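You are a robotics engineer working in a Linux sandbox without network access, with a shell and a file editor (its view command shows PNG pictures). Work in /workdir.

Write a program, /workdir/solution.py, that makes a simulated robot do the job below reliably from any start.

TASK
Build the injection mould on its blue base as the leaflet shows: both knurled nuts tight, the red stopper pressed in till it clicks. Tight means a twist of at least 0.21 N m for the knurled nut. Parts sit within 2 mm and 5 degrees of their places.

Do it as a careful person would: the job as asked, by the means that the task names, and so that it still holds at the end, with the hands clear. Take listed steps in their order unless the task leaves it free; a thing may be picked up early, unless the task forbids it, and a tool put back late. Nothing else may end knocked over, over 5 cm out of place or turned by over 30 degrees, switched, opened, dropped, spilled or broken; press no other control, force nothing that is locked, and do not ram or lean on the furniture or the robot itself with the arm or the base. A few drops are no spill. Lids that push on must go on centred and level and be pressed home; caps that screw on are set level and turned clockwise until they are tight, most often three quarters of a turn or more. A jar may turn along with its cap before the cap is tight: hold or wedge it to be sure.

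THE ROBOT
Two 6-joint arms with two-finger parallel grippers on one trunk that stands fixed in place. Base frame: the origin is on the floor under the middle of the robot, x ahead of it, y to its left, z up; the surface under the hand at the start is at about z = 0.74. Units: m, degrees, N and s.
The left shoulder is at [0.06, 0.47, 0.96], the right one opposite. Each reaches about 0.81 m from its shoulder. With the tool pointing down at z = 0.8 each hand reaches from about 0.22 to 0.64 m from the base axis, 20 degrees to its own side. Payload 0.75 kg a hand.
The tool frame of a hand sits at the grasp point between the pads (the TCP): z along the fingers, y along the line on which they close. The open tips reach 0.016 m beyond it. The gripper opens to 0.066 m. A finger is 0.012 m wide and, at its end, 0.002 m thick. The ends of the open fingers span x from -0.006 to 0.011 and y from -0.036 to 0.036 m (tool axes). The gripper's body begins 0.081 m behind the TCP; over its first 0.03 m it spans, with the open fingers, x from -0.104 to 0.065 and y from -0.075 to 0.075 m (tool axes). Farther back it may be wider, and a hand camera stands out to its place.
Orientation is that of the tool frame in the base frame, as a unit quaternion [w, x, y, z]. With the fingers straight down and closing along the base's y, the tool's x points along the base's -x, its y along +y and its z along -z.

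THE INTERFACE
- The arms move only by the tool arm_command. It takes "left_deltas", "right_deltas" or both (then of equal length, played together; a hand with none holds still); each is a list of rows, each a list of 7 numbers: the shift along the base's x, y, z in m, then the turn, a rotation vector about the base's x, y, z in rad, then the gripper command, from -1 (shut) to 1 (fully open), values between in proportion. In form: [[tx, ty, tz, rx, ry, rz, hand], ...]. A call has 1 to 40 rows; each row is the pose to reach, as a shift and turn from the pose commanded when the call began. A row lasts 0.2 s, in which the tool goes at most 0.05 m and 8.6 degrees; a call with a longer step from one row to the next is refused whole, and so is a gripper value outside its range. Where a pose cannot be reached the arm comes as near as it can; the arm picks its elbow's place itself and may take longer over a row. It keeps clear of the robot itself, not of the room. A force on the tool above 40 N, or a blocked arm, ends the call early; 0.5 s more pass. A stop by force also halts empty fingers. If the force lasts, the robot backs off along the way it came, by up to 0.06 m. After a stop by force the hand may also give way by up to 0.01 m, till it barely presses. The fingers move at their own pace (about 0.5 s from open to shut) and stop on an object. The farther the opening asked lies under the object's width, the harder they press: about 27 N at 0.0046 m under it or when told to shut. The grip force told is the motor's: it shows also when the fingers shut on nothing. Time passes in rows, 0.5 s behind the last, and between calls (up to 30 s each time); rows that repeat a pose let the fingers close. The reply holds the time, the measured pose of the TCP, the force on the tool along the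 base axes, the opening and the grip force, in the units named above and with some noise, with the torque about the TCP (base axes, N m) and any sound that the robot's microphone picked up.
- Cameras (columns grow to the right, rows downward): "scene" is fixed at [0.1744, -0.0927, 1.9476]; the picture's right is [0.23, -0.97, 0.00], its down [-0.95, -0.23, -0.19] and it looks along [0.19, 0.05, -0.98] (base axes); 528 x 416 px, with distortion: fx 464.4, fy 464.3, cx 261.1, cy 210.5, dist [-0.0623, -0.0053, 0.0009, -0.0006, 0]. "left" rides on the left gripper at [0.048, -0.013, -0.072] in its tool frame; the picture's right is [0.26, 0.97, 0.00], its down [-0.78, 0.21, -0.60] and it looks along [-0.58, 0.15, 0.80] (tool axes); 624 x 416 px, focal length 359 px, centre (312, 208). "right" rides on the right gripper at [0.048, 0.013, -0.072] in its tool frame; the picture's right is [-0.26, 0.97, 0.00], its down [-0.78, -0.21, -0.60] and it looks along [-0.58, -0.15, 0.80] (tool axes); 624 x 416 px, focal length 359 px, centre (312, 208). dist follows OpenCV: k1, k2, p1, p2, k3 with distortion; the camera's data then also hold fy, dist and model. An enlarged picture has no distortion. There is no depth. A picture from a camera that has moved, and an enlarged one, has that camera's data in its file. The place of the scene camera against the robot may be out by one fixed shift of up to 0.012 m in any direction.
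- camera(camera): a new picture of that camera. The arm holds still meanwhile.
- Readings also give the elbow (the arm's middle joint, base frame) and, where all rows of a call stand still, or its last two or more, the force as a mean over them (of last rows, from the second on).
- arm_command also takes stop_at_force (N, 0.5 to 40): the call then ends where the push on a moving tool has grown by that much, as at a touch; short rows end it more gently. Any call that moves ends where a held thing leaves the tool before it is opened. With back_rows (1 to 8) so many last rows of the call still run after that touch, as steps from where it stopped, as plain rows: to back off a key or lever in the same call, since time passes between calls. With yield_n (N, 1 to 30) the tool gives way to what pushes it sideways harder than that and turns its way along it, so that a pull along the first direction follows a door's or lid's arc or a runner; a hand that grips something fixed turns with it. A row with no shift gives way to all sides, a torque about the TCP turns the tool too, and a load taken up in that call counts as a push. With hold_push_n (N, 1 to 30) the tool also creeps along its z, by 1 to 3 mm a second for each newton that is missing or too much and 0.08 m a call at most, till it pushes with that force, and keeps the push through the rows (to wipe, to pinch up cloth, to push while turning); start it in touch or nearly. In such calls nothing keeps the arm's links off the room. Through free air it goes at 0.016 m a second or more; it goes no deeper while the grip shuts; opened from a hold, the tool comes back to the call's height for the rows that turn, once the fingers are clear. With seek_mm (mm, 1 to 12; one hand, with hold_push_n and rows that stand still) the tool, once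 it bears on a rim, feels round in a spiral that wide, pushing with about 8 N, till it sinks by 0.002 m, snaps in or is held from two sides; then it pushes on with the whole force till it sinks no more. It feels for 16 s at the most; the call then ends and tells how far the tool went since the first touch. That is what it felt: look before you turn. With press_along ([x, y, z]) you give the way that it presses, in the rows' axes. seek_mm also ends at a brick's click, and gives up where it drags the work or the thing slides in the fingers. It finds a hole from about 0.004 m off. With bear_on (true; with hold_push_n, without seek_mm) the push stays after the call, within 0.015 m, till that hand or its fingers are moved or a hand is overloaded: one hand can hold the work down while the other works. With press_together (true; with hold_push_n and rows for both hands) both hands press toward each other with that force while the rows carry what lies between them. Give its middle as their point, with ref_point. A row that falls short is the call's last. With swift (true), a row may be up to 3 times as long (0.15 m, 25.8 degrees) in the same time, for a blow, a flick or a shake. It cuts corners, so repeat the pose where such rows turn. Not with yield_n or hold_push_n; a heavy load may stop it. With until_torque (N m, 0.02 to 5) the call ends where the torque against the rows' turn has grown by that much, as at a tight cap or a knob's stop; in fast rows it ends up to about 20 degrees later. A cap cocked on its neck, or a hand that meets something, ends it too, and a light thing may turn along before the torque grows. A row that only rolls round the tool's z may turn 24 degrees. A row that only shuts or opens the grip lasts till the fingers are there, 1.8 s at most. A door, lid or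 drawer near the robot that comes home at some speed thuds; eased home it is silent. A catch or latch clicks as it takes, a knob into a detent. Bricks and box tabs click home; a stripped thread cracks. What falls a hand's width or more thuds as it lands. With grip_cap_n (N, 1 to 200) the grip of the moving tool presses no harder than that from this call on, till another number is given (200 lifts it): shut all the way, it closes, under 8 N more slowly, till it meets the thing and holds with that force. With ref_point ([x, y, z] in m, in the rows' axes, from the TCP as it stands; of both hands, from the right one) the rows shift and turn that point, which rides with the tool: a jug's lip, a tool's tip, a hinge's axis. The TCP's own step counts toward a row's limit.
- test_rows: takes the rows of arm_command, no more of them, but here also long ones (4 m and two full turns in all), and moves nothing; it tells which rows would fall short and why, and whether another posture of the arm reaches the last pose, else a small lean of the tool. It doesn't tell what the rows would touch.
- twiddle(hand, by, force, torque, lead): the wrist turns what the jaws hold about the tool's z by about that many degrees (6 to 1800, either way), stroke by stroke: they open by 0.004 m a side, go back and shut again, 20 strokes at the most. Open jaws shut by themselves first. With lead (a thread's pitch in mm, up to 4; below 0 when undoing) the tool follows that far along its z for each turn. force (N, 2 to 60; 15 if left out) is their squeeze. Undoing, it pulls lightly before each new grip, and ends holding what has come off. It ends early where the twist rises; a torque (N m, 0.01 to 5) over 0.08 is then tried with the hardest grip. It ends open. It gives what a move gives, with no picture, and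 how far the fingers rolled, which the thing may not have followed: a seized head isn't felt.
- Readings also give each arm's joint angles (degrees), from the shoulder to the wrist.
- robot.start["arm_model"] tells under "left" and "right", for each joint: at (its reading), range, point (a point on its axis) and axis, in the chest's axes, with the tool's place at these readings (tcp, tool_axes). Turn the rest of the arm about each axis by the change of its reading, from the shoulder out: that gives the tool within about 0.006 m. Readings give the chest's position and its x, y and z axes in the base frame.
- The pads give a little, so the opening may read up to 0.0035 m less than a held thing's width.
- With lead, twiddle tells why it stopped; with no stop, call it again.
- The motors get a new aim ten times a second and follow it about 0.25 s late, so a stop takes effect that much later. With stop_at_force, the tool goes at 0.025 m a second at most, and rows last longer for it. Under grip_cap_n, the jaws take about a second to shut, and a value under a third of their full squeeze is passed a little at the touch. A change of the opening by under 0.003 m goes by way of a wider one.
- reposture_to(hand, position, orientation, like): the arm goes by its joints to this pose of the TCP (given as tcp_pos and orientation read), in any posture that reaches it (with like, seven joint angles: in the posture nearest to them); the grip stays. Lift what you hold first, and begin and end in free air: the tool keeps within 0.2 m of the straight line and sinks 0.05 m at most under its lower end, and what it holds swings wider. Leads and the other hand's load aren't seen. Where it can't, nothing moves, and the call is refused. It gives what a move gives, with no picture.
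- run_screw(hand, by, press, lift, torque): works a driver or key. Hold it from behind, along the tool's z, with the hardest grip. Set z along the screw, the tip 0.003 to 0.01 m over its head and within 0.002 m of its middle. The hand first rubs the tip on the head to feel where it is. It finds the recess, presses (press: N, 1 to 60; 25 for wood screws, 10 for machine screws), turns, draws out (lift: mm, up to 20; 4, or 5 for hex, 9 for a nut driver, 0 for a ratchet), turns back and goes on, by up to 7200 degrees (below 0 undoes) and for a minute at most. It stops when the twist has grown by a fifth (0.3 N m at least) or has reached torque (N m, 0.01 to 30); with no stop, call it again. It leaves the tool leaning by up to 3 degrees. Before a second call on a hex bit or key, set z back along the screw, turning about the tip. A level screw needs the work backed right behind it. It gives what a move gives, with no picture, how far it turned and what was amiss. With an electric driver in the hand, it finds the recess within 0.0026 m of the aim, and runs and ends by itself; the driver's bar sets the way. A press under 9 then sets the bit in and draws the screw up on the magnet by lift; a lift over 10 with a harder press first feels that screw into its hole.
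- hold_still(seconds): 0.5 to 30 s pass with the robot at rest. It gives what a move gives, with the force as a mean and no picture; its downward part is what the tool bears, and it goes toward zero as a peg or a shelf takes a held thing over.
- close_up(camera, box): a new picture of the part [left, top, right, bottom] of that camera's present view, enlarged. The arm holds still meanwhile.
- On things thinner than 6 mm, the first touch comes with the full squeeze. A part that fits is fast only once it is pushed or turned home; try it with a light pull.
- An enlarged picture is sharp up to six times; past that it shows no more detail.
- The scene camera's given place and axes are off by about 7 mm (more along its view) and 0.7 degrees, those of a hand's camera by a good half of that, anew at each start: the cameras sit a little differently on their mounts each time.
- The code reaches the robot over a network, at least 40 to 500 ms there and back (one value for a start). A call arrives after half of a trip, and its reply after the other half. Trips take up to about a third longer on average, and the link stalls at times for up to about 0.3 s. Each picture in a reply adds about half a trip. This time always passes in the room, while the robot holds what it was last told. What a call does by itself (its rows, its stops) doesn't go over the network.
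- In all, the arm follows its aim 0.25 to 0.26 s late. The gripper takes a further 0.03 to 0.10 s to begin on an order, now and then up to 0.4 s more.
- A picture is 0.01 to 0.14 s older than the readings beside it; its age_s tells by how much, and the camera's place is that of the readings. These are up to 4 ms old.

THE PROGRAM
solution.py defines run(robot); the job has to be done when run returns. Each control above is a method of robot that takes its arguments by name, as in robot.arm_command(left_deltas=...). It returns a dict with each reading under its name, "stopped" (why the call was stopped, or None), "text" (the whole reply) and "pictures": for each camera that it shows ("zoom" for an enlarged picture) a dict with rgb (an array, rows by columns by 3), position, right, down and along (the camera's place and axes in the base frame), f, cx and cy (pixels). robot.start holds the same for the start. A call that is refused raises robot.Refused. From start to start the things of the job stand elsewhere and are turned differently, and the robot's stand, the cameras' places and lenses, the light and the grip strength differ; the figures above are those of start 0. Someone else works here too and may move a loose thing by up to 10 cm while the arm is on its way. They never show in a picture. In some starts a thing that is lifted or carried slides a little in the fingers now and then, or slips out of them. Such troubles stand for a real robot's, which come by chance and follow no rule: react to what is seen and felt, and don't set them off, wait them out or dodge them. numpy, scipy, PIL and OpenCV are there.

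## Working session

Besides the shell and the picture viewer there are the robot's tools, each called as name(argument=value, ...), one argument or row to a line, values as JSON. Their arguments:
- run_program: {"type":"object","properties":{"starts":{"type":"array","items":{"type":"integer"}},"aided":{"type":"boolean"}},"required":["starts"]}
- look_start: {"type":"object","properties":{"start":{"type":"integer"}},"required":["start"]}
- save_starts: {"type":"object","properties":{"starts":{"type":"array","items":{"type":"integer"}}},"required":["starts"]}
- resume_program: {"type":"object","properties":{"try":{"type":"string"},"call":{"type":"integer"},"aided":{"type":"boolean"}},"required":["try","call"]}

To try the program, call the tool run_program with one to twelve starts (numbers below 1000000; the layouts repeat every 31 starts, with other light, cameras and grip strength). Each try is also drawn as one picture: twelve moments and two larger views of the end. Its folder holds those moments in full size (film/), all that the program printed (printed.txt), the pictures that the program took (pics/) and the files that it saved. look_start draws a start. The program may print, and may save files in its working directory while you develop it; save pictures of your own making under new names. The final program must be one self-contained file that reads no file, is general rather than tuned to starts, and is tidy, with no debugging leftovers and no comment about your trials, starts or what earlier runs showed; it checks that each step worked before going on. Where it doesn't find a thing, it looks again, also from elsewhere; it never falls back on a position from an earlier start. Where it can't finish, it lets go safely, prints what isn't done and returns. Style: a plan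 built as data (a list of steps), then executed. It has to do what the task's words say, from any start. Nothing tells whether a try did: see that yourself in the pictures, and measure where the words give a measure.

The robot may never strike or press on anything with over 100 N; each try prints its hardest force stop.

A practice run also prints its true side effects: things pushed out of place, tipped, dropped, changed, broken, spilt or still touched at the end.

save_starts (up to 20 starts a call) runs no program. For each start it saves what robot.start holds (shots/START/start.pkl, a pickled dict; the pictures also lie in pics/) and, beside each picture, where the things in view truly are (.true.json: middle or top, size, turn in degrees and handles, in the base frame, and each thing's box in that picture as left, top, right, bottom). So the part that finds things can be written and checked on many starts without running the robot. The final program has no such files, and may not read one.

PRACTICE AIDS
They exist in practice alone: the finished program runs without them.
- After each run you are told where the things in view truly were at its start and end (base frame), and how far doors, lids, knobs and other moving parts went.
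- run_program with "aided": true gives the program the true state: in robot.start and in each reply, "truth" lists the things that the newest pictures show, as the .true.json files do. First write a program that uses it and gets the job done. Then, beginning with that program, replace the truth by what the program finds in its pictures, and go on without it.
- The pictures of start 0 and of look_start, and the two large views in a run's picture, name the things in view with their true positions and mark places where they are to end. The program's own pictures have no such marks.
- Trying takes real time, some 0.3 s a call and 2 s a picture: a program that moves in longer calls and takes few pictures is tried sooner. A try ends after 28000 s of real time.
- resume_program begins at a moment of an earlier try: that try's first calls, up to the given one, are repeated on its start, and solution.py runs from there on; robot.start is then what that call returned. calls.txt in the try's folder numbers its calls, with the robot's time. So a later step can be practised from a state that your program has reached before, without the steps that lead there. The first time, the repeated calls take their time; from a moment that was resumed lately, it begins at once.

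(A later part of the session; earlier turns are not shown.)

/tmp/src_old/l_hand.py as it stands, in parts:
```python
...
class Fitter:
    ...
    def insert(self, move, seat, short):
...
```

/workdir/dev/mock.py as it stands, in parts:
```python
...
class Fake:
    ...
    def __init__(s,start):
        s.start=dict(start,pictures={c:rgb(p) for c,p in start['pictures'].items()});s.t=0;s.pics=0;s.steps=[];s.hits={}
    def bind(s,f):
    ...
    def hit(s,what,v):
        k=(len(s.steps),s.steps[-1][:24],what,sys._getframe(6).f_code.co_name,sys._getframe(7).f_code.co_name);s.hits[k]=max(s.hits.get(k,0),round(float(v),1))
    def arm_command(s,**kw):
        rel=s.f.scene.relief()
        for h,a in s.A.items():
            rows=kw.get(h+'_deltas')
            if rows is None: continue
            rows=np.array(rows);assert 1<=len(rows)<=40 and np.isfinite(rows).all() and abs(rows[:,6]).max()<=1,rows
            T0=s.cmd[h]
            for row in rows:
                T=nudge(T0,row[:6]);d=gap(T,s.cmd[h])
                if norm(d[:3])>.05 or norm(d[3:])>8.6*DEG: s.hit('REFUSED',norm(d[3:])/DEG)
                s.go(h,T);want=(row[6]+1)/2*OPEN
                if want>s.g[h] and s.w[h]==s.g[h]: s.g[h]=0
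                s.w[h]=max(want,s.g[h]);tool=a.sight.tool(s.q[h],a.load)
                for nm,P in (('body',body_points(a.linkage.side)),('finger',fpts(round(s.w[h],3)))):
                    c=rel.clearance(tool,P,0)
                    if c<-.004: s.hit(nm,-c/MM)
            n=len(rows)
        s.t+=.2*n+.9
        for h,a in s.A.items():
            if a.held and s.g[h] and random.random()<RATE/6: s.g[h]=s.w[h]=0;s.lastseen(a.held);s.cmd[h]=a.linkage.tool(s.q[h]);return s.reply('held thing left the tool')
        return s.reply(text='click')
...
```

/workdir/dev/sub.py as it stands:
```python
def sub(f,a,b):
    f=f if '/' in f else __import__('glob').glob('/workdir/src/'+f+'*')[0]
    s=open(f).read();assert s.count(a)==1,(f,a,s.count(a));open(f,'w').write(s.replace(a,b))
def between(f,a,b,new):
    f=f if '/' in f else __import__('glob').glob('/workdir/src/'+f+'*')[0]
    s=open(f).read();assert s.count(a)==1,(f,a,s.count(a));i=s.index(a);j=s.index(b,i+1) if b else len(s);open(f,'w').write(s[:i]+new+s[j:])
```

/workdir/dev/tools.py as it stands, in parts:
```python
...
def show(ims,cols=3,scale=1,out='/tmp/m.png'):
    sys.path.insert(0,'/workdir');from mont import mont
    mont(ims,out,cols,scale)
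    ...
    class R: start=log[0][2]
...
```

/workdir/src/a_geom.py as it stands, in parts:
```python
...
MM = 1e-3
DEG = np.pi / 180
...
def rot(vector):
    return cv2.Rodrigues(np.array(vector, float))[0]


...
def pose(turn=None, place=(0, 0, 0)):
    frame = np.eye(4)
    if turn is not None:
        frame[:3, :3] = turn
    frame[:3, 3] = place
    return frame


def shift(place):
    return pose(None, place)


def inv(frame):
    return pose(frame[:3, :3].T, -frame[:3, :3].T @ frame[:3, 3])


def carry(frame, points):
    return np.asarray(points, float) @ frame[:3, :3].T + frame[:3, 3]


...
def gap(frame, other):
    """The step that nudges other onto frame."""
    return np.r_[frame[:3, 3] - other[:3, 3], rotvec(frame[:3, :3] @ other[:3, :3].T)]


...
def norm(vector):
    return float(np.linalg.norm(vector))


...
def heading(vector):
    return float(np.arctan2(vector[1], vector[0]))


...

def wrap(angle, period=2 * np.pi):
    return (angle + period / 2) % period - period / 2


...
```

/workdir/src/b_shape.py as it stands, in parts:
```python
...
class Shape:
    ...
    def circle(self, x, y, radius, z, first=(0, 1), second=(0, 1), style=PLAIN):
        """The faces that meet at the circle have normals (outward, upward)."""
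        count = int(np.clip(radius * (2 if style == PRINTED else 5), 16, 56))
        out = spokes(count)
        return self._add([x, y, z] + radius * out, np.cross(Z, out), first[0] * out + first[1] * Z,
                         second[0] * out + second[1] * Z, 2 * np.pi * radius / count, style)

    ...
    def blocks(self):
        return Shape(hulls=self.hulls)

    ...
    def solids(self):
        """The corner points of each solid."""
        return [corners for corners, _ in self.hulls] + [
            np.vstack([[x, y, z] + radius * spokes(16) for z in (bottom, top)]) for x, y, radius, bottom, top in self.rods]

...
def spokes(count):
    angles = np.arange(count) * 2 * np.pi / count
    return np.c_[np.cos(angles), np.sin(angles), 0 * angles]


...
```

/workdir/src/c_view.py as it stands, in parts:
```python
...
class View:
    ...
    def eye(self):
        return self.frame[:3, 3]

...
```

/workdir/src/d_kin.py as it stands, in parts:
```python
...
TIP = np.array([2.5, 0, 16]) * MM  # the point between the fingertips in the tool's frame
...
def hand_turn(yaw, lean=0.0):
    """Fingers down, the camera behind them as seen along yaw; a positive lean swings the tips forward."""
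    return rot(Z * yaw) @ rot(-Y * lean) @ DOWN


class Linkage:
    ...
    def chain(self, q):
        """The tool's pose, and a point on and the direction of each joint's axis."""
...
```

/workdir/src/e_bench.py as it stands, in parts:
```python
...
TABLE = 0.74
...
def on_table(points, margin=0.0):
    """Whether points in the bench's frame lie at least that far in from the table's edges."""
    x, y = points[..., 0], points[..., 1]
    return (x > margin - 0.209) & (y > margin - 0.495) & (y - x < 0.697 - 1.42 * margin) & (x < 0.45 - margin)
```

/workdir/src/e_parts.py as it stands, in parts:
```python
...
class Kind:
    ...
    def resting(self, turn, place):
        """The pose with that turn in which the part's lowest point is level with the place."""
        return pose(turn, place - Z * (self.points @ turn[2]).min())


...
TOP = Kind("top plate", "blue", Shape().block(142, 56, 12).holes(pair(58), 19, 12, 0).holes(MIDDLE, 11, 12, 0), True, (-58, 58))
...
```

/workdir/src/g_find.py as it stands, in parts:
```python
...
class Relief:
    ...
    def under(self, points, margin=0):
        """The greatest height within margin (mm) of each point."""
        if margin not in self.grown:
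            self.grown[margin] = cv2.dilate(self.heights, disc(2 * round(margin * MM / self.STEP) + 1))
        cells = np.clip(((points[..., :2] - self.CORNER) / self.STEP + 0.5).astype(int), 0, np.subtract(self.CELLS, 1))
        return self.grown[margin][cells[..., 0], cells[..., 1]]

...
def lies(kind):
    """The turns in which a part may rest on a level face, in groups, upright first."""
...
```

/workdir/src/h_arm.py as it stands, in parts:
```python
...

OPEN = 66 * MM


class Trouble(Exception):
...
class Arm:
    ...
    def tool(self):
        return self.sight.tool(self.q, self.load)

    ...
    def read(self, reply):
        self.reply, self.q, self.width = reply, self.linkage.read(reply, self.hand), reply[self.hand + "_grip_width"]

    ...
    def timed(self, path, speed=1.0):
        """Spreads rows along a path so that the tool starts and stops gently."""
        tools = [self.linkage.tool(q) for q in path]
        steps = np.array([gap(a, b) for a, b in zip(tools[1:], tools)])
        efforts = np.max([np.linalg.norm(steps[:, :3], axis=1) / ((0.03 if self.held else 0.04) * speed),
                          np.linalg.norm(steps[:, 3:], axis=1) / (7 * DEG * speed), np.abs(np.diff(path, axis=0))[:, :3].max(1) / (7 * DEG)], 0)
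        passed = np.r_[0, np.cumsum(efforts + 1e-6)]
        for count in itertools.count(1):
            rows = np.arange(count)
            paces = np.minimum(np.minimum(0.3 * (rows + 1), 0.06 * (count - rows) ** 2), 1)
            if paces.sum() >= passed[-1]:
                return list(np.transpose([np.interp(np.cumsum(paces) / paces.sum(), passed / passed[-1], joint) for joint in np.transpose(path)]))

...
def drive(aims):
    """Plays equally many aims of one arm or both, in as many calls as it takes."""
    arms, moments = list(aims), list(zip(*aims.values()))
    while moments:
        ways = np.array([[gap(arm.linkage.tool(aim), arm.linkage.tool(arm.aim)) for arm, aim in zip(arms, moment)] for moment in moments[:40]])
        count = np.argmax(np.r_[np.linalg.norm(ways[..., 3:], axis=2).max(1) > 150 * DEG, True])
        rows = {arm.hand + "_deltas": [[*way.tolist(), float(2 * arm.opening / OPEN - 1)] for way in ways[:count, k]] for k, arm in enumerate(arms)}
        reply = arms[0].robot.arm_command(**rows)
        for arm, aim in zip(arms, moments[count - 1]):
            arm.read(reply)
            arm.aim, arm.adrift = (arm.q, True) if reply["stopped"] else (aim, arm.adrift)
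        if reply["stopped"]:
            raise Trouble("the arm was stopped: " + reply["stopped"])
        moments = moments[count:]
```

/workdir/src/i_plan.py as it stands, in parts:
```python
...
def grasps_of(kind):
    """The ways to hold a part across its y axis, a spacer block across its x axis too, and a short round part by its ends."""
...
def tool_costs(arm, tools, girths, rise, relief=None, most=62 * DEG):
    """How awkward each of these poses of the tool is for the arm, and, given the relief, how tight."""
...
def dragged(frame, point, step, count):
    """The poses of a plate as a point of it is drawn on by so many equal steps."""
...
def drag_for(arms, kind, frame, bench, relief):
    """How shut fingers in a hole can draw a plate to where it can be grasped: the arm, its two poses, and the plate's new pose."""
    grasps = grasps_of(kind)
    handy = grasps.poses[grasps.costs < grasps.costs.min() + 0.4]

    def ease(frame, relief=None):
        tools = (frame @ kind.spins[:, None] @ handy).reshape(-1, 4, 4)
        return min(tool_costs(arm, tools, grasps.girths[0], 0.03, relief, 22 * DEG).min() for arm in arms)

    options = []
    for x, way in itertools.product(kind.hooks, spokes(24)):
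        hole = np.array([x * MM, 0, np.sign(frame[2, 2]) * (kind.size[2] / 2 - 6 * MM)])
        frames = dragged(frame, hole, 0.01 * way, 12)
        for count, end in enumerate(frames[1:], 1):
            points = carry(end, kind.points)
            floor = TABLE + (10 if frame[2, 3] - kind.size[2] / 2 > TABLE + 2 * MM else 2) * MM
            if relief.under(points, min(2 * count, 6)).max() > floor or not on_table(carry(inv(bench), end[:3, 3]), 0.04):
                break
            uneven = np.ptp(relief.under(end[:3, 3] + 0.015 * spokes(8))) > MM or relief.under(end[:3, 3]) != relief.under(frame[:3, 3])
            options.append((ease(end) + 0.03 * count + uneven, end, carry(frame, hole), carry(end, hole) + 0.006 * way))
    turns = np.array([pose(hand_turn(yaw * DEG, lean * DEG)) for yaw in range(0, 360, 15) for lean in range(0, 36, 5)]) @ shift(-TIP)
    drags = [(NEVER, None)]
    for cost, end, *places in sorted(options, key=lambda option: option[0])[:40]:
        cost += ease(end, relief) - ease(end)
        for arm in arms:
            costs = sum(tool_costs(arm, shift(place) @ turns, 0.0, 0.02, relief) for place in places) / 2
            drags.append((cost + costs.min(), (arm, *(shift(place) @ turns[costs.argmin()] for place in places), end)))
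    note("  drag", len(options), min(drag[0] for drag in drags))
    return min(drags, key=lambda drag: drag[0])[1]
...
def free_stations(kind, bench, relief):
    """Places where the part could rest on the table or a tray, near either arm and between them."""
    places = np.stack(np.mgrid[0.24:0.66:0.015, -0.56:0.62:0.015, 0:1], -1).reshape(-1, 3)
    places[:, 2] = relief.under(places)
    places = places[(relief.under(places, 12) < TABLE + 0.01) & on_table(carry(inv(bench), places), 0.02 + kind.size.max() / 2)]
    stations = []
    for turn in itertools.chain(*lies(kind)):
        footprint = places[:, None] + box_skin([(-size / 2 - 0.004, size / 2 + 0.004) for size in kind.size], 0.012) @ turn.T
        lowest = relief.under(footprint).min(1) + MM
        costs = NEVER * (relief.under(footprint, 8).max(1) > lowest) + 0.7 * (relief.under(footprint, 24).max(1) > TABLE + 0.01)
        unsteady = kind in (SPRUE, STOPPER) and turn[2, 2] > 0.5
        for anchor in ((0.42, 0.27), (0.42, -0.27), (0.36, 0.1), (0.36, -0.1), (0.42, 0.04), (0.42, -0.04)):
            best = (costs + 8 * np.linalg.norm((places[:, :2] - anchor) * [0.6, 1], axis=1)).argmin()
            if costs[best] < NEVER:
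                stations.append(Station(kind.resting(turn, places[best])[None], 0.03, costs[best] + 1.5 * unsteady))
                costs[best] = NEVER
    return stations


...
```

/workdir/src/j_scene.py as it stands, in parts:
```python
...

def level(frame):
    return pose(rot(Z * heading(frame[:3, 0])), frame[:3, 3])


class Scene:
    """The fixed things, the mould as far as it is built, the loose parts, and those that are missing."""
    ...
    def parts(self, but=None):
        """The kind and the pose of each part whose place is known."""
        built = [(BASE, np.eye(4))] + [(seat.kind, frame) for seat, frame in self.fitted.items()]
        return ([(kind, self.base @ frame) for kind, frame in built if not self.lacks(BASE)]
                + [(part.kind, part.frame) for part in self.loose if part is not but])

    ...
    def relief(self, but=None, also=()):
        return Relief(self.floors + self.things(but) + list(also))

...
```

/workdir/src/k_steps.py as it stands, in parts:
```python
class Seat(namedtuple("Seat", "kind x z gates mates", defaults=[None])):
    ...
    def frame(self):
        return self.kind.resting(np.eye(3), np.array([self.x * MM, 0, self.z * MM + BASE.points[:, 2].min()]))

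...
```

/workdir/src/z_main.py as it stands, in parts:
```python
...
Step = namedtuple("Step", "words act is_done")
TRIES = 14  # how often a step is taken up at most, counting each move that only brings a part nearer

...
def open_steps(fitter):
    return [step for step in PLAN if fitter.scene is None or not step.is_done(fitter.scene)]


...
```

```bash
cd /workdir && python3 - <<'E'
import sys;sys.path.insert(0,'dev')
from sub import *
f='/workdir/dev/mock.py'
sub(f,"""                if want>s.g[h] and s.w[h]==s.g[h]: s.g[h]=0
                s.w[h]=max(want,s.g[h]);""","""                if want>.001 and s.shut.get(h): s.g[h]=0
                s.shut[h]=want<.001
                s.w[h]=want if want>.001 else s.g[h];""")
sub(f,"s.t=0;s.pics=0;","s.t=0;s.pics=0;s.shut={};")
sub(f,"if c<-.004: s.hit(nm,-c/MM)","if c<-.004 and not any(x.name in('tow','grasp_pillar','drag_plate') or x.name=='draw_base' and 'arm.' in x.line for x in traceback.extract_stack()): s.hit(nm,-c/MM)")
sub(f,"s.hit('REFUSED',norm(d[3:])/DEG)","s.hit('REFUSED %.0f mm'%(norm(d[:3])/MM),norm(d[3:])/DEG)")
E
grep -h -v -E "missed|'finger'|'body', 'run'|is built" /tmp/a.txt /tmp/b.txt | uniq -c | cut -c1-130 | grep -v " sim "; NONUT=1 python3 dev/mock.py 2 | grep -A12 -E "site|STEP screw" | head -70 | cut -c1-200
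```

```text
      1 === start 0
      1 === start 1
      1 === start 2
     14 Trouble: the knurled nut cannot be grasped where it lies
      1 Not done: screw the second knurled nut tight
      1 Not done: put the sprue bush into the top plate
      1 Not done: put the locating ring round the sprue bush
      1 Not done: press the stopper in till it clicks
      1     (15, 'put the first return spr', 'REFUSED', 'pick', 'pick') 4.2
      1 === start 3
      1 === start 4
      1     (19, 'put the second core inse', 'REFUSED', 'pick', 'pick') 5.0
      1 === start 5
      1     (18, 'put the second core inse', 'REFUSED', 'pick', 'pick') 7.2
      1 === start 6
      1     (10, 'put the retainer plate o', 'REFUSED', 'pick', 'pick') 6.8
      1 === start 7
      1     (10, 'put the retainer plate o', 'REFUSED', 'pick', 'pick') 7.2
      1 === start 8
      1     (17, 'put the second core inse', 'REFUSED', 'pick', 'pick') 4.1
      1     (25, 'screw the second knurled', 'REFUSED', 'fetch', 'put_in') 9.0
      1 === start 9
     13 Trouble: the top plate cannot be grasped where it lies
      1 Not done: put the top plate on the bushes
      1 Not done: screw the first knurled nut tight
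      1 Not done: screw the second knurled nut tight
      1 Not done: put the sprue bush into the top plate
      1 Not done: put the locating ring round the sprue bush
      1 Not done: press the stopper in till it clicks
      1     (14, 'put the first return spr', 'REFUSED', 'pick', 'pick') 2.7
      1     (18, 'put the first core inser', 'REFUSED', 'pick', 'pick') 5.3
      1     (21, 'put the first guide bush', 'REFUSED', 'pick', 'pick') 7.4
      1 === start 10
      1 === start 11
      1     (15, 'put the second return sp', 'REFUSED', 'pick', 'pick') 6.4
      1 === start 12
      1     (14, 'put the second return sp', 'REFUSED', 'pick', 'pick') 5.1
      1 === start 13
      1 === start 14
      1 === start 15
      1     (24, 'put the top plate on the', 'REFUSED', 'pick', 'pick') 3.0
      1 === start 16
     14 Trouble: the top plate cannot be grasped where it lies
      1 Not done: put the top plate on the bushes
      1 Not done: screw the first knurled nut tight
      1 Not done: screw the second knurled nut tight
      1 Not done: put the sprue bush into the top plate
      1 Not done: put the locating ring round the sprue bush
      1 Not done: press the stopper in till it clicks
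      1 === start 17
      1     (8, 'put the retainer plate o', 'REFUSED', 'pick', 'pick') 7.3
      1 === start 18
      1     (25, 'screw the second knurled', 'REFUSED', 'pick', 'pick') 5.8
      1 === start 19
      1     (19, 'put the core plate on th', 'REFUSED', 'drag_plate', 'free_part') 4.7
      1 === start 20
      1     (17, 'put the core plate on th', 'REFUSED', 'drag_plate', 'free_part') 5.9
      1 === start 21
      1 === start 22
      1 === start 23
0 site [392.03   6.45 803.9 ] from [569.4  -32.77 804.14]
0   route ejector plate [0, 43] 4.24 left lean 0 0 slack 130 135 roll -45 6 tip [ 0.  0. -2.] checked 23 55
5   confirm ejector plate 0.7 [0. 0. 0. 0. 0. 0.]
7    settled 1.0 [-0.01  0.04 -0.02  0.22  0.19 -0.01]
10   gripped ejector plate 49.9 of 49.9 0
14   grip ejector plate 0.7 [ 0.  0.  0.  0.  0. -0.]
23   confirm ejector plate 0.7 [0. 0. 0. 0. 0. 0.]
23 STEP draw the base within easy reach 2
23 site [392.03   6.45 803.9 ] from [569.4  -32.77 804.14]
23   route spacer block [0, 26] 3.23 right lean 0 0 slack 85 217 roll -74 -15 tip [ 0.   0.  -2.6] checked 2 109
33   confirm spacer block 0.7 [0. 0. 0. 0. 0. 0.]
35    settled 1.0 [-0.03 -0.05  0.   -0.01 -0.    0.02]
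38   gripped spacer block 26.0 of 26.0 0
44   grip spacer block 0.7 [ 0.  0.  0. -0. -0.  0.]
53   confirm spacer block 0.7 [0. 0. 0. 0. 0. 0.]
53 STEP draw the base within easy reach 3
53 site [392.03   6.45 803.9 ] from [569.4  -32.77 804.14]
53   route spacer block [0, 13] 3.71 left lean 4 4 slack 25 93 roll 75 4 tip [ 0.    0.35 -2.58] checked 2 109
62   confirm spacer block 0.7 [0. 0. 0. 0. 0. 0.]
64    settled 1.0 [-0.02  0.03 -0.02  0.03  0.03  0.15]
67   gripped spacer block 26.0 of 26.0 0
73   grip spacer block 0.7 [ 0.  0.  0. -0. -0.  0.]
82   confirm spacer block 0.7 [0. 0. 0. 0. 0. 0.]
82 STEP draw the base within easy reach 4
82 site [392.03   6.45 803.9 ] from [569.4  -32.77 804.14]
82   route guide bush [0, 6] 3.69 right lean 14 14 slack 83 46 roll -5 -1 tip [ 1.68  0.   -2.68] checked 2 43
91   confirm guide bush 0.7 [0. 0. 0. 0. 0. 0.]
93    settled 1.0 [ 0.02 -0.09 -0.04 -0.23  0.18 -0.06]
96   gripped guide bush 17.6 of 17.6 0
102   grip guide bush 0.7 [ 0.  0.  0.  0.  0. -0.]
110   confirm guide bush 0.7 [0. 0. 0. 0. 0. 0.]
110 STEP draw the base within easy reach 5
110 site [392.03   6.45 803.9 ] from [569.4  -32.77 804.14]
114   hold 2.29 [-0.17 -0.47 -0.87  0.06  0.    0.01]
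121   mould 0.7 100 [0. 0. 0. 0. 0. 0.]
124   hold 1.61 [ 0.27 -0.32 -0.91 -0.06  0.   -0.  ]
130   mould 0.7 100 [0. 0. 0. 0. 0. 0.]
139   lags [ 0.04 -0.08 -0.  ] [ 0.07  0.11 -0.  ] [0, 0, 0] [0, 0, 0]
148   mould 0.7 100 [0. 0. 0. 0. 0. 0.]
148 STEP put the first spacer block on its pillar 1
148   route spacer block [0, 1] 4.53 left lean 19 19 slack 75 44 roll -102 45 tip [1.37 0.   7.64] checked 2 2
160   confirm spacer block 0.7 [0. 0. 0. 0. 0. 0.]
162    settled 1.0 [-0.03  0.01 -0.02 -0.    0.    0.01]
165   gripped spacer block 55.9 of 55.9 0
165   vantage 1.15 1.15 [0. 0. 0.]
--
744 STEP screw the first knurled nut tight 1
744   route knurled nut [0, 1] 3.6 right lean 0 0 slack 293 60 roll 0 7 tip [-2.5  0.  -3.5] checked 2 2
749   confirm knurled nut 0.7 [0. 0. 0. 0. 0. 0.]
751    settled 1.0 [-0.03 -0.08 -0.02 -0.11  0.25  0.05]
754   gripped knurled nut 27.8 of 27.8 0
754   vantage 0.24 0.24 [0. 0. 0.]
761   grip knurled nut 0.7 [ 0.  0.  0.  0. -0. -0.]
761   mould 0.7 100 [0. 0. 0. 0. 0. 0.]
766    sunk 119 [ -0.03  -0.05 119.01] OK
768    sunk 105.8 [ -0.03  -0.05 105.81] OK
772   mould 0.7 100 [0. 0. 0. 0. 0. 0.]
772   seated knurled nut 0.7 [0. 0. 0. 0. 0. 0.]
772 STEP screw the second knurled nut tight 1
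772   drag 0 1000.0
Trouble: the knurled nut cannot be grasped where it lies
772 TROUBLE Trouble('the knurled nut cannot be grasped where it lies')
782 found knurled nut [ 449.02 -484.87  746.72] tilt 0 0.7
782 STEP screw the second knurled nut tight 2
782   drag 0 1000.0
Trouble: the knurled nut cannot be grasped where it lies
782 TROUBLE Trouble('the knurled nut cannot be grasped where it lies')
791 found knurled nut [ 449.02 -484.87  746.72] tilt 0 0.7
791 STEP screw the second knurled nut tight 3
791   drag 0 1000.0
```

```bash
cd /workdir && export OMP_NUM_THREADS=1 && cat >> dev/mock.py <<'E'
    if os.environ.get('POST'): exec(open(os.environ['POST']).read())
E
cat >> dev/tools.py <<'E'
def topmap(sc,marks=(),k=900):
    g=sys.modules['__main__'].__dict__;im=np.full((int(.62*k),int(1.3*k),3),230,np.uint8)
    P=lambda p:np.c_[(.68-np.atleast_2d(p)[:,1])*k,(.84-np.atleast_2d(p)[:,0])*k]
    C=dict(blue=(40,70,200),red=(220,30,30),orange=(240,140,0),yellow=(210,190,0),green=(0,110,0),black=(30,30,30),steel=(130,130,140))
    cv2.polylines(im,[P(g['carry'](sc.bench.frame,[(.45,-.495,0),(-.209,-.495,0),(-.209,.488,0),(.02,.72,0)])).astype(int)],False,(0,0,0))
    for sh,f,c in [(sc.bench.trays.blocks(),np.eye(4),(150,200,160))]+[(*x,(255,255,255)) for x in sc.fixtures]+[(kd.shape,f,C[kd.paint]) for kd,f in sc.parts()]:
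        for s in sh.solids(): g['fill'](im,P(g['carry'](f,s)),c)
    for m in marks: cv2.circle(im,tuple(P(m)[0].astype(int)),3,(255,0,255),-1)
    return im
E
cat > /tmp/p.py <<'E'
sc=R.f.scene;kind=open_steps(R.f)[0].act.keywords['seat'].kind;part=[p for p in sc.loose if p.kind is kind][0]
st=free_stations(kind,sc.bench.frame,sc.relief(part))
IM=globals().setdefault('IM',[]);IM.append(topmap(sc,[x.frames[0][:3,3] for x in st],600));show(IM,2)
print(part.frame)
E
sed -i 's/^TRIES = 14/TRIES = 14/' src/z_main.py; POST=/tmp/p.py NONUT=1 python3 dev/mock.py 2 9 16 | grep -v -E "Not done|Trouble" | cut -c1-200
```

```text
=== start 2
sim 904 s, 112 pics, cpu 51 {'draw the base within easy re': 5, 'put the core plate on the pi': 2, 'screw the second knurled nut': 14}
    (13, 'put the first return spr', 'REFUSED 52 mm', 'pick', 'pick') 4.2
[[ 0.935  0.355  0.012  0.449]
 [-0.355  0.935  0.007 -0.485]
 [-0.009 -0.011  1.     0.747]
 [ 0.     0.     0.     1.   ]]
=== start 9
sim 831 s, 102 pics, cpu 32 {'draw the base within easy re': 4, 'put the core plate on the pi': 2, 'put the top plate on the bus': 14}
    (12, 'put the first return spr', 'REFUSED 51 mm', 'pick', 'pick') 2.7
    (16, 'put the first core inser', 'REFUSED 51 mm', 'pick', 'pick') 5.3
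    (19, 'put the first guide bush', 'REFUSED 51 mm', 'pick', 'pick') 7.4
[[ 0.999 -0.051  0.003  0.434]
 [ 0.051  0.999  0.007 -0.481]
 [-0.003 -0.006  1.     0.746]
 [ 0.     0.     0.     1.   ]]
=== start 16
sim 754 s, 95 pics, cpu 26 {'draw the base within easy re': 3, 'put the top plate on the bus': 14}
[[-0.461 -0.881  0.101  0.729]
 [ 0.886 -0.464 -0.005 -0.288]
 [ 0.051  0.088  0.995  0.751]
 [ 0.     0.     0.     1.   ]]
```

View /tmp/m.png

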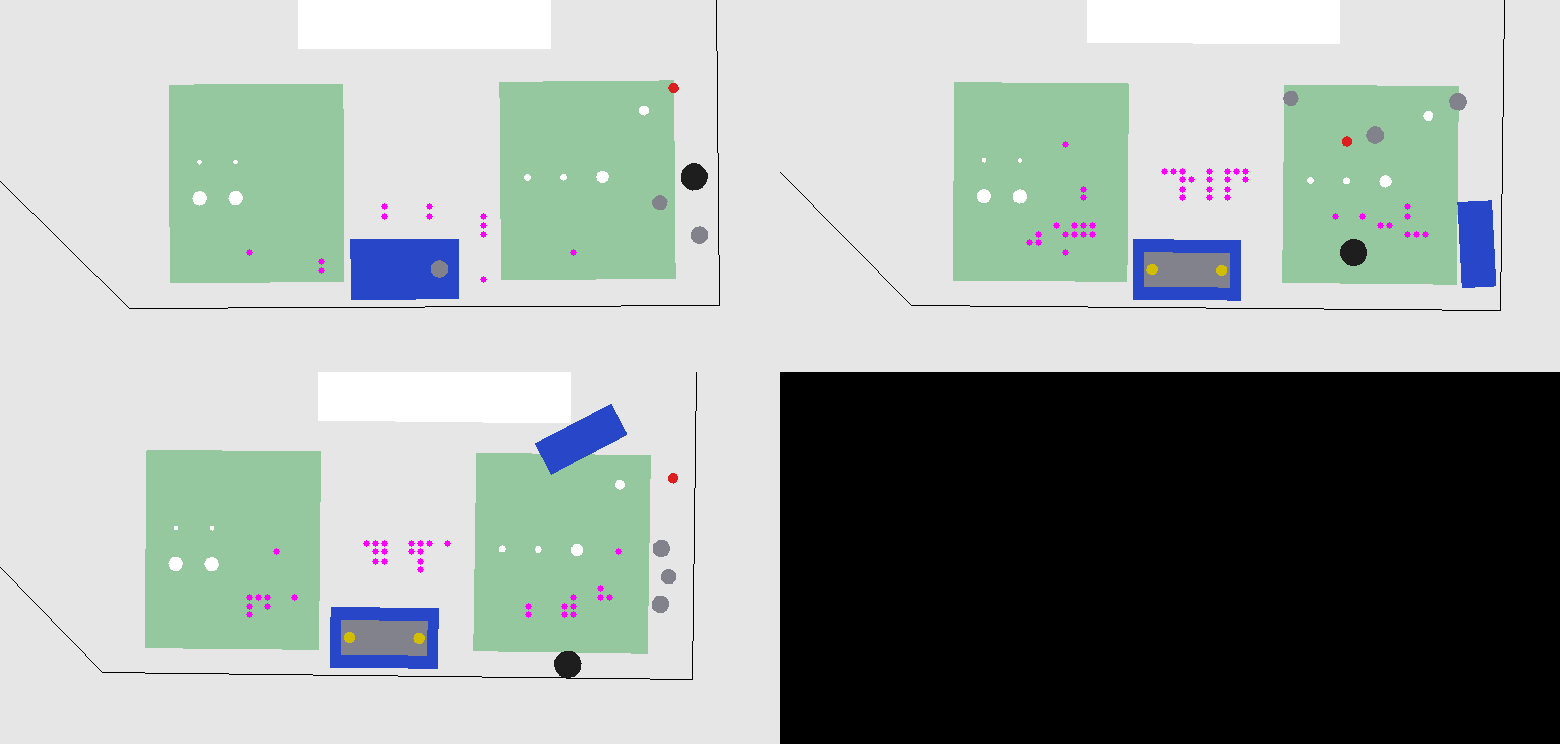

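```bash
cd /workdir && export OMP_NUM_THREADS=1 && python3 - <<'E'
import sys;sys.path.insert(0,'dev')
from sub import *
between('i_','''        frames = dragged(frame, hole, 0.01 * way, 12)''','''            uneven =''','''        frames = dragged(frame, hole, 0.01 * way, 12)
        fouled = [np.sum(relief.under(carry(end, kind.points), 5) > floor) for end in frames]
        for count, end in enumerate(frames[1:], 1):
            if fouled[count] > 0.9 * fouled[count - 1] or not on_table(carry(inv(bench), end[:3, 3]), 0.022):
                break
''')
sub('i_','''    options = []
    for x, way in itertools.product(kind.hooks''','''    options, floor = [], TABLE + (10 if frame[2, 3] - kind.size[2] / 2 > TABLE + 2 * MM else 2) * MM
    for x, way in itertools.product(kind.hooks''')
sub('i_','''ease(end) + 0.03 * count + uneven,''','''ease(end) + 0.03 * count + uneven + 0.01 * fouled[count],''')
sub('i_','''    stations = []
    for turn in itertools.chain(*lies(kind)):''','''    crowded = sum(relief.under(places[:, None] + radius * spokes(16), 12).max(1) > TABLE + 0.06 for radius in (0.03, 0.05, 0.07))
    stations = []
    for turn in itertools.chain(*lies(kind)):''')
sub('i_','''> TABLE + 0.01)
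        unsteady''','''> TABLE + 0.01) + 0.2 * crowded
        unsteady''')
sub('i_','''((0.42, 0.27), (0.42, -0.27), (0.36, 0.1), (0.36, -0.1), (0.42, 0.04), (0.42, -0.04))''','''[(x, side * y) for x, y in ((0.42, 0.27), (0.36, 0.1), (0.46, 0.11), (0.42, 0.04)) for side in (-1, 1)]''')
sub('h_','''(0.03 if self.held else 0.04)''','''(0.03 if self.held else 0.036)''')
sub('h_','''    arms, moments = list(aims), list(zip(*aims.values()))
    while moments:''','''    arms, moments = list(aims), []
    for before, after in itertools.pairwise(np.array([[arm.aim for arm in arms], *zip(*aims.values())])):
        steps = np.array([gap(arm.linkage.tool(b), arm.linkage.tool(a)) for arm, a, b in zip(arms, before, after)])
        rows = int((np.linalg.norm(steps.reshape(-1, 2, 3), axis=2) / ROW).max()) + 1
        moments += list(np.linspace(before, after, rows + 1)[1:])
    while moments:''')
sub('h_','''OPEN = 66 * MM
''','''OPEN = 66 * MM
ROW = (47 * MM, 8.2 * DEG)  # how far the tool may shift and turn in one row
''')
E
(POST=/tmp/p.py NONUT=1 python3 dev/mock.py 2 9 >/tmp/a.txt 2>&1 & NONUT=1 python3 dev/mock.py 16 > /tmp/b.txt; wait);  grep -v -E "Not done" /tmp/a.txt | uniq | cut -c1-200; grep -E "drag|Trouble" /tmp/b.txt | head
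```

```text
=== start 2
The mould is built.
sim 969 s, 106 pics, cpu 43 {'draw the base within easy re': 5, 'put the core plate on the pi': 2, 'screw the second knurled nut': 3}
Traceback (most recent call last):
  File "/workdir/dev/mock.py", line 111, in <module>
    if os.environ.get('POST'): exec(open(os.environ['POST']).read())
                               ~~~~^^^^^^^^^^^^^^^^^^^^^^^^^^^^^^^^^
  File "<string>", line 1, in <module>
IndexError: list index out of range
647   drag 160 1000.0
Trouble: the top plate cannot be grasped where it lies
647 TROUBLE Trouble('the top plate cannot be grasped where it lies')
658   drag 160 1000.0
Trouble: the top plate cannot be grasped where it lies
658 TROUBLE Trouble('the top plate cannot be grasped where it lies')
665   drag 160 1000.0
Trouble: the top plate cannot be grasped where it lies
665 TROUBLE Trouble('the top plate cannot be grasped where it lies')
673   drag 160 1000.0
```

```bash
cd /workdir && export OMP_NUM_THREADS=1 && cat > /tmp/p.py <<'E'
sc=R.f.scene;kind=TOP;part=[p for p in sc.loose if p.kind is kind][0];relief=sc.relief(part);frame=part.frame;arm=R.f.arms[1]
turns = np.array([pose(hand_turn(yaw * DEG, lean * DEG)) for yaw in range(0, 360, 15) for lean in range(0, 61, 5)]) @ shift(-TIP)
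for x in(-58,58):
    p=carry(frame,[x*MM,0,0]);print(p,norm((p-arm.linkage.shoulder)[:2]),tool_costs(arm,shift(p)@turns,0.0,.02,relief).reshape(24,-1).min(0),tool_costs(arm,shift(p)@turns,0.0,.02).reshape(24,-1).min(0))
g=grasps_of(kind);handy=g.poses[g.costs<g.costs.min()+.4]
for x in(-58,58):
  for k,way in enumerate(spokes(24)):
    if way[0]>-.2: continue
    fr=dragged(frame,np.array([x*MM,0,0]),.01*way,12)
    print(x,k*15,[int(np.sum(relief.under(carry(e,kind.points),5)>.75)) for e in fr],[round(tool_costs(arm,(e@kind.spins[:,None]@handy).reshape(-1,4,4),.056,.03,None,22*DEG).min()) for e in fr[::3]],[round(tool_costs(arm,(e@kind.spins[:,None]@handy).reshape(-1,4,4),.056,.03,None).min()) for e in fr[::3]])
E
POST=/tmp/p.py NONUT=1 python3 dev/mock.py 16 | tail -26; NONUT=1 python3 dev/mock.py 9 | grep -E "drag|Trouble|built"
```

```text
Not done: press the stopper in till it clicks
sim 761 s, 95 pics, cpu 35 {'draw the base within easy re': 3, 'put the top plate on the bus': 14}
[ 0.756 -0.339  0.748] 0.7077301059196413 [1000.    1000.    1000.    1000.    1000.    1000.    1000.       1.436    0.989    1.256    1.572 1000.    1000.   ] [1000.    1000.    1000.    1000.    1000.    1000.    1000.       1.436    0.989    1.145    1.072    1.216    1.212]
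[ 0.702 -0.237  0.754] 0.683172380097768 [1000.    1000.    1000.    1000.    1000.       1.953    0.767    0.684    0.819    0.954    0.975 1000.    1000.   ] [1000.    1000.    1000.    1000.    1000.       1.953    0.767    0.684    0.819    0.954    0.975    1.019    1.075]
-58 105 [0, 3, 7, 9, 12, 14, 24, 32, 30, 23, 17, 10, 0] [1000, 1000, 1000, 1000, 1000] [1000, 1000, 1000, 1000, 1000]
-58 120 [0, 0, 0, 0, 0, 0, 0, 0, 0, 0, 0, 0, 0] [1000, 1000, 1000, 1000, 1000] [1000, 1000, 1000, 1000, 1000]
-58 135 [0, 0, 0, 0, 0, 0, 0, 0, 0, 0, 0, 0, 0] [1000, 1000, 1000, 1000, 1000] [1000, 1000, 1000, 1000, 1000]
-58 150 [0, 0, 0, 0, 0, 0, 0, 0, 0, 0, 0, 7, 11] [1000, 1000, 1000, 1000, 1000] [1000, 1000, 1000, 1000, 1]
-58 165 [0, 0, 0, 0, 0, 0, 0, 0, 6, 11, 14, 13, 9] [1000, 1000, 1000, 1000, 2] [1000, 1000, 1000, 2, 1]
-58 180 [0, 0, 0, 0, 0, 0, 0, 21, 28, 53, 68, 54, 15] [1000, 1000, 1000, 1000, 1] [1000, 1000, 1000, 1, 1]
-58 195 [0, 0, 0, 0, 0, 0, 10, 32, 42, 43, 32, 27, 0] [1000, 1000, 1000, 1000, 1] [1000, 1000, 1000, 1, 1]
-58 210 [0, 0, 0, 0, 0, 6, 19, 18, 17, 11, 14, 14, 14] [1000, 1000, 1000, 1000, 1000] [1000, 1000, 1000, 1000, 1]
-58 225 [0, 0, 0, 0, 0, 18, 17, 14, 0, 0, 0, 0, 40] [1000, 1000, 1000, 1000, 1000] [1000, 1000, 1000, 1000, 2]
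-58 240 [0, 0, 0, 0, 1, 16, 15, 9, 0, 0, 0, 14, 21] [1000, 1000, 1000, 1000, 1000] [1000, 1000, 1000, 1000, 1000]
-58 255 [0, 0, 0, 0, 3, 14, 12, 0, 0, 0, 0, 0, 0] [1000, 1000, 1000, 1000, 1000] [1000, 1000, 1000, 1000, 1000]
58 105 [0, 2, 4, 3, 2, 2, 1, 0, 0, 0, 0, 0, 0] [1000, 1000, 1000, 1000, 1000] [1000, 1000, 1000, 1000, 1000]
58 120 [0, 0, 0, 0, 0, 1, 2, 2, 0, 0, 0, 0, 0] [1000, 1000, 1000, 1000, 1000] [1000, 1000, 1000, 1000, 1000]
58 135 [0, 0, 0, 0, 0, 1, 4, 7, 0, 0, 0, 0, 0] [1000, 1000, 1000, 1000, 1000] [1000, 1000, 1000, 1000, 1000]
58 150 [0, 0, 0, 0, 0, 1, 4, 8, 0, 0, 0, 0, 0] [1000, 1000, 1000, 1000, 1000] [1000, 1000, 1000, 1000, 1000]
58 165 [0, 0, 0, 0, 0, 0, 3, 9, 0, 0, 0, 0, 0] [1000, 1000, 1000, 1000, 2] [1000, 1000, 1000, 1, 1]
58 180 [0, 0, 0, 0, 0, 0, 1, 10, 1, 0, 0, 0, 0] [1000, 1000, 1000, 1000, 1] [1000, 1000, 1000, 1, 1]
58 195 [0, 0, 0, 0, 0, 0, 0, 2, 9, 0, 0, 0, 0] [1000, 1000, 1000, 2, 1] [1000, 1000, 1, 1, 1]
58 210 [0, 0, 0, 0, 0, 0, 0, 0, 0, 8, 0, 0, 0] [1000, 1000, 1000, 2, 1] [1000, 1000, 1, 1, 1]
58 225 [0, 0, 0, 0, 0, 0, 0, 0, 0, 0, 0, 1, 11] [1000, 1000, 1000, 3, 1] [1000, 1000, 1, 1, 1]
58 240 [0, 0, 0, 0, 0, 0, 0, 0, 0, 8, 14, 20, 25] [1000, 1000, 1000, 1000, 1] [1000, 1000, 2, 1, 1]
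58 255 [0, 0, 0, 0, 0, 0, 0, 0, 0, 9, 14, 15, 39] [1000, 1000, 1000, 1000, 1000] [1000, 1000, 1000, 1, 1]
430   drag 493 1.05
448   dragged [-106.    0.    0.] [ 0.04 -0.02  0.04] 48.19
685   drag 54 0.47
703   dragged [-92.73 -24.85   0.  ] [ 0.04 -0.01  0.01] -20.41
The mould is built.
```

```bash
cd /workdir && export OMP_NUM_THREADS=1 && python3 - <<'E'
import sys;sys.path.insert(0,'dev')
from sub import *
sub('i_','''            options.append((ease(end) + 0.03 * count + uneven + 0.01 * fouled[count], end,''','''            flat = kind.resting(level(end)[:3, :3], np.r_[end[:2, 3], relief.under(end[:3, 3])])
            options.append((ease(flat) + 0.03 * count + uneven + 0.01 * fouled[count], flat,''')
sub('j_','''def level(frame):
    return pose(rot(Z * heading(frame[:3, 0])), frame[:3, 3])


''','')
sub('a_','''def wrap(''','''def level(frame):
    return pose(rot(Z * heading(frame[:3, 0])), frame[:3, 3])


def wrap(''')
sub('i_','for lean in range(0, 36, 5)]) @ shift(-TIP)','for lean in range(0, 41, 5)]) @ shift(-TIP)')
E
NONUT=1 python3 dev/mock.py 16 | grep -E "drag|Trouble|built"; (NONUT=1 timeout 500 python3 dev/mock.py -f 0.05 0 1 2 3 4 5 6 7 > /tmp/a.txt 2>&1 &  NONUT=1 timeout 500 python3 dev/mock.py -f 0.03 12 13 14 15 16 17 18 19 > /tmp/b.txt 2>&1; wait); cat /tmp/a.txt /tmp/b.txt | grep -v -E "is not where|held thing" | uniq -c | awk '/Not done/{if(n++)next} !/Not done/{n=0} 1' | cut -c1-150 | head -120
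```

```text
647   drag 160 2.76
664   dragged [-74.95 -74.95   0.  ] [0.06 0.   0.05] 62.86
The mould is built.
      1 === start 0
      1 The mould is built.
      1 sim 1138 s, 145 pics, cpu 42 {'draw the base within easy re': 10, 'put the second spacer block ': 2, 'put the core plate on the pi': 2, 'put t
      1 === start 1
     13 Trouble: the ejector plate cannot be grasped where it lies
      1 Not done: put the ejector plate on the guide pins
      1 sim 464 s, 64 pics, cpu 17 {'draw the base within easy re': 7, 'put the first spacer block o': 3, 'put the ejector plate on the': 14}
      1 === start 2
      1 The mould is built.
      1 sim 1067 s, 123 pics, cpu 37 {'draw the base within easy re': 6, 'put the core plate on the pi': 4, 'put the second core insert i': 2, 'lay th
      1 === start 3
      1 Trouble: the fingers missed the top plate
      1 The mould is built.
      1 sim 1073 s, 126 pics, cpu 40 {'draw the base within easy re': 5, 'put the first return spring ': 2, 'lay the cavity plate on the ': 2, 'put th
      1     (24, 'put the top plate on the', 'finger', 'fetch', 'put_in') 19.2
      1 === start 4
      1 The mould is built.
      1 sim 1021 s, 116 pics, cpu 36 {'draw the base within easy re': 3, 'put the ejector plate on the': 2, 'put the retainer plate over ': 2, 'put th
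      1 === start 5
     11 Trouble: the ejector plate cannot be grasped where it lies
      1 Not done: put the ejector plate on the guide pins
      1 sim 597 s, 97 pics, cpu 21 {'draw the base within easy re': 5, 'put the first spacer block o': 2, 'put the ejector plate on the': 14}
      1 === start 6
      3 Trouble: the core insert was not found
      9 Trouble: the core insert cannot be grasped where it lies
      1 Not done: put the second core insert into its pocket
      1 sim 1004 s, 155 pics, cpu 33 {'draw the base within easy re': 4, 'stand the second ejector pin': 2, 'put the second core insert i': 14}
      1 === start 7
      1 Trouble: the fingers missed the core insert
      1 The mould is built.
      1 sim 1158 s, 147 pics, cpu 39 {'draw the base within easy re': 3, 'put the ejector plate on the': 2, 'stand the second ejector pin': 2, 'put th
      1     (3, 'put the first spacer blo', 'finger', 'fetch', 'put_in') 26.4
      1     (14, 'put the first return spr', 'finger', 'recover', 'attempt') 4.8
      1     (22, 'put the second core inse', 'finger', 'fetch', 'put_in') 15.8
      1 === start 12
      1 The mould is built.
      1 sim 905 s, 100 pics, cpu 31 {'draw the base within easy re': 3, 'screw the first knurled nut ': 2, 'screw the second knurled nut': 3}
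      1 === start 13
      1 Trouble: the fingers missed the return spring
      1 The mould is built.
      1 sim 1140 s, 130 pics, cpu 38 {'draw the base within easy re': 6, 'put the first return spring ': 3, 'put the second return spring': 2, 'put th
      1     (14, 'put the first return spr', 'finger', 'recover', 'attempt') 21.3
      1     (16, 'put the second return sp', 'finger', 'fetch', 'put_in') 14.8
      1 === start 14
      1 Trouble: the fingers missed the knurled nut
      1 The mould is built.
      1 sim 1003 s, 115 pics, cpu 32 {'draw the base within easy re': 4, 'stand the first ejector pin ': 2, 'put the top plate on the bus': 3, 'screw 
      1     (23, 'screw the first knurled ', 'finger', 'fetch', 'put_in') 9.7
      1 === start 15
      1 The mould is built.
      1 sim 957 s, 112 pics, cpu 38 {'draw the base within easy re': 4, 'put the second spacer block ': 2, 'put the first return spring ': 3, 'put the
      1     (21, 'lay the cavity plate on ', 'finger', 'fetch', 'lay_centred') 6.4
      1 === start 16
      1 Trouble: the return spring cannot be grasped where it lies
      1 The mould is built.
      1 sim 1151 s, 136 pics, cpu 42 {'draw the base within easy re': 7, 'put the ejector plate on the': 3, 'stand the second ejector pin': 2, 'put th
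      1 === start 17
      9 Trouble: the base's pillars cannot be reached
      1 Not done: draw the base within easy reach
      1 sim 978 s, 110 pics, cpu 37 {'draw the base within easy re': 14, 'stand the first ejector pin ': 2, 'stand the second ejector pin': 3, 'put th
      1 === start 18
      1 The mould is built.
      1 sim 1026 s, 113 pics, cpu 33 {'draw the base within easy re': 6, 'put the core plate on the pi': 2, 'put the second guide bush on': 2, 'put th
      1 === start 19
      1 The mould is built.
      1 sim 1044 s, 115 pics, cpu 39 {'draw the base within easy re': 5, 'put the ejector plate on the': 2, 'put the retainer plate over ': 2, 'put th
      1     (4, 'draw the base within eas', 'finger', 'shift_part', '<genexpr>') 13.4
```

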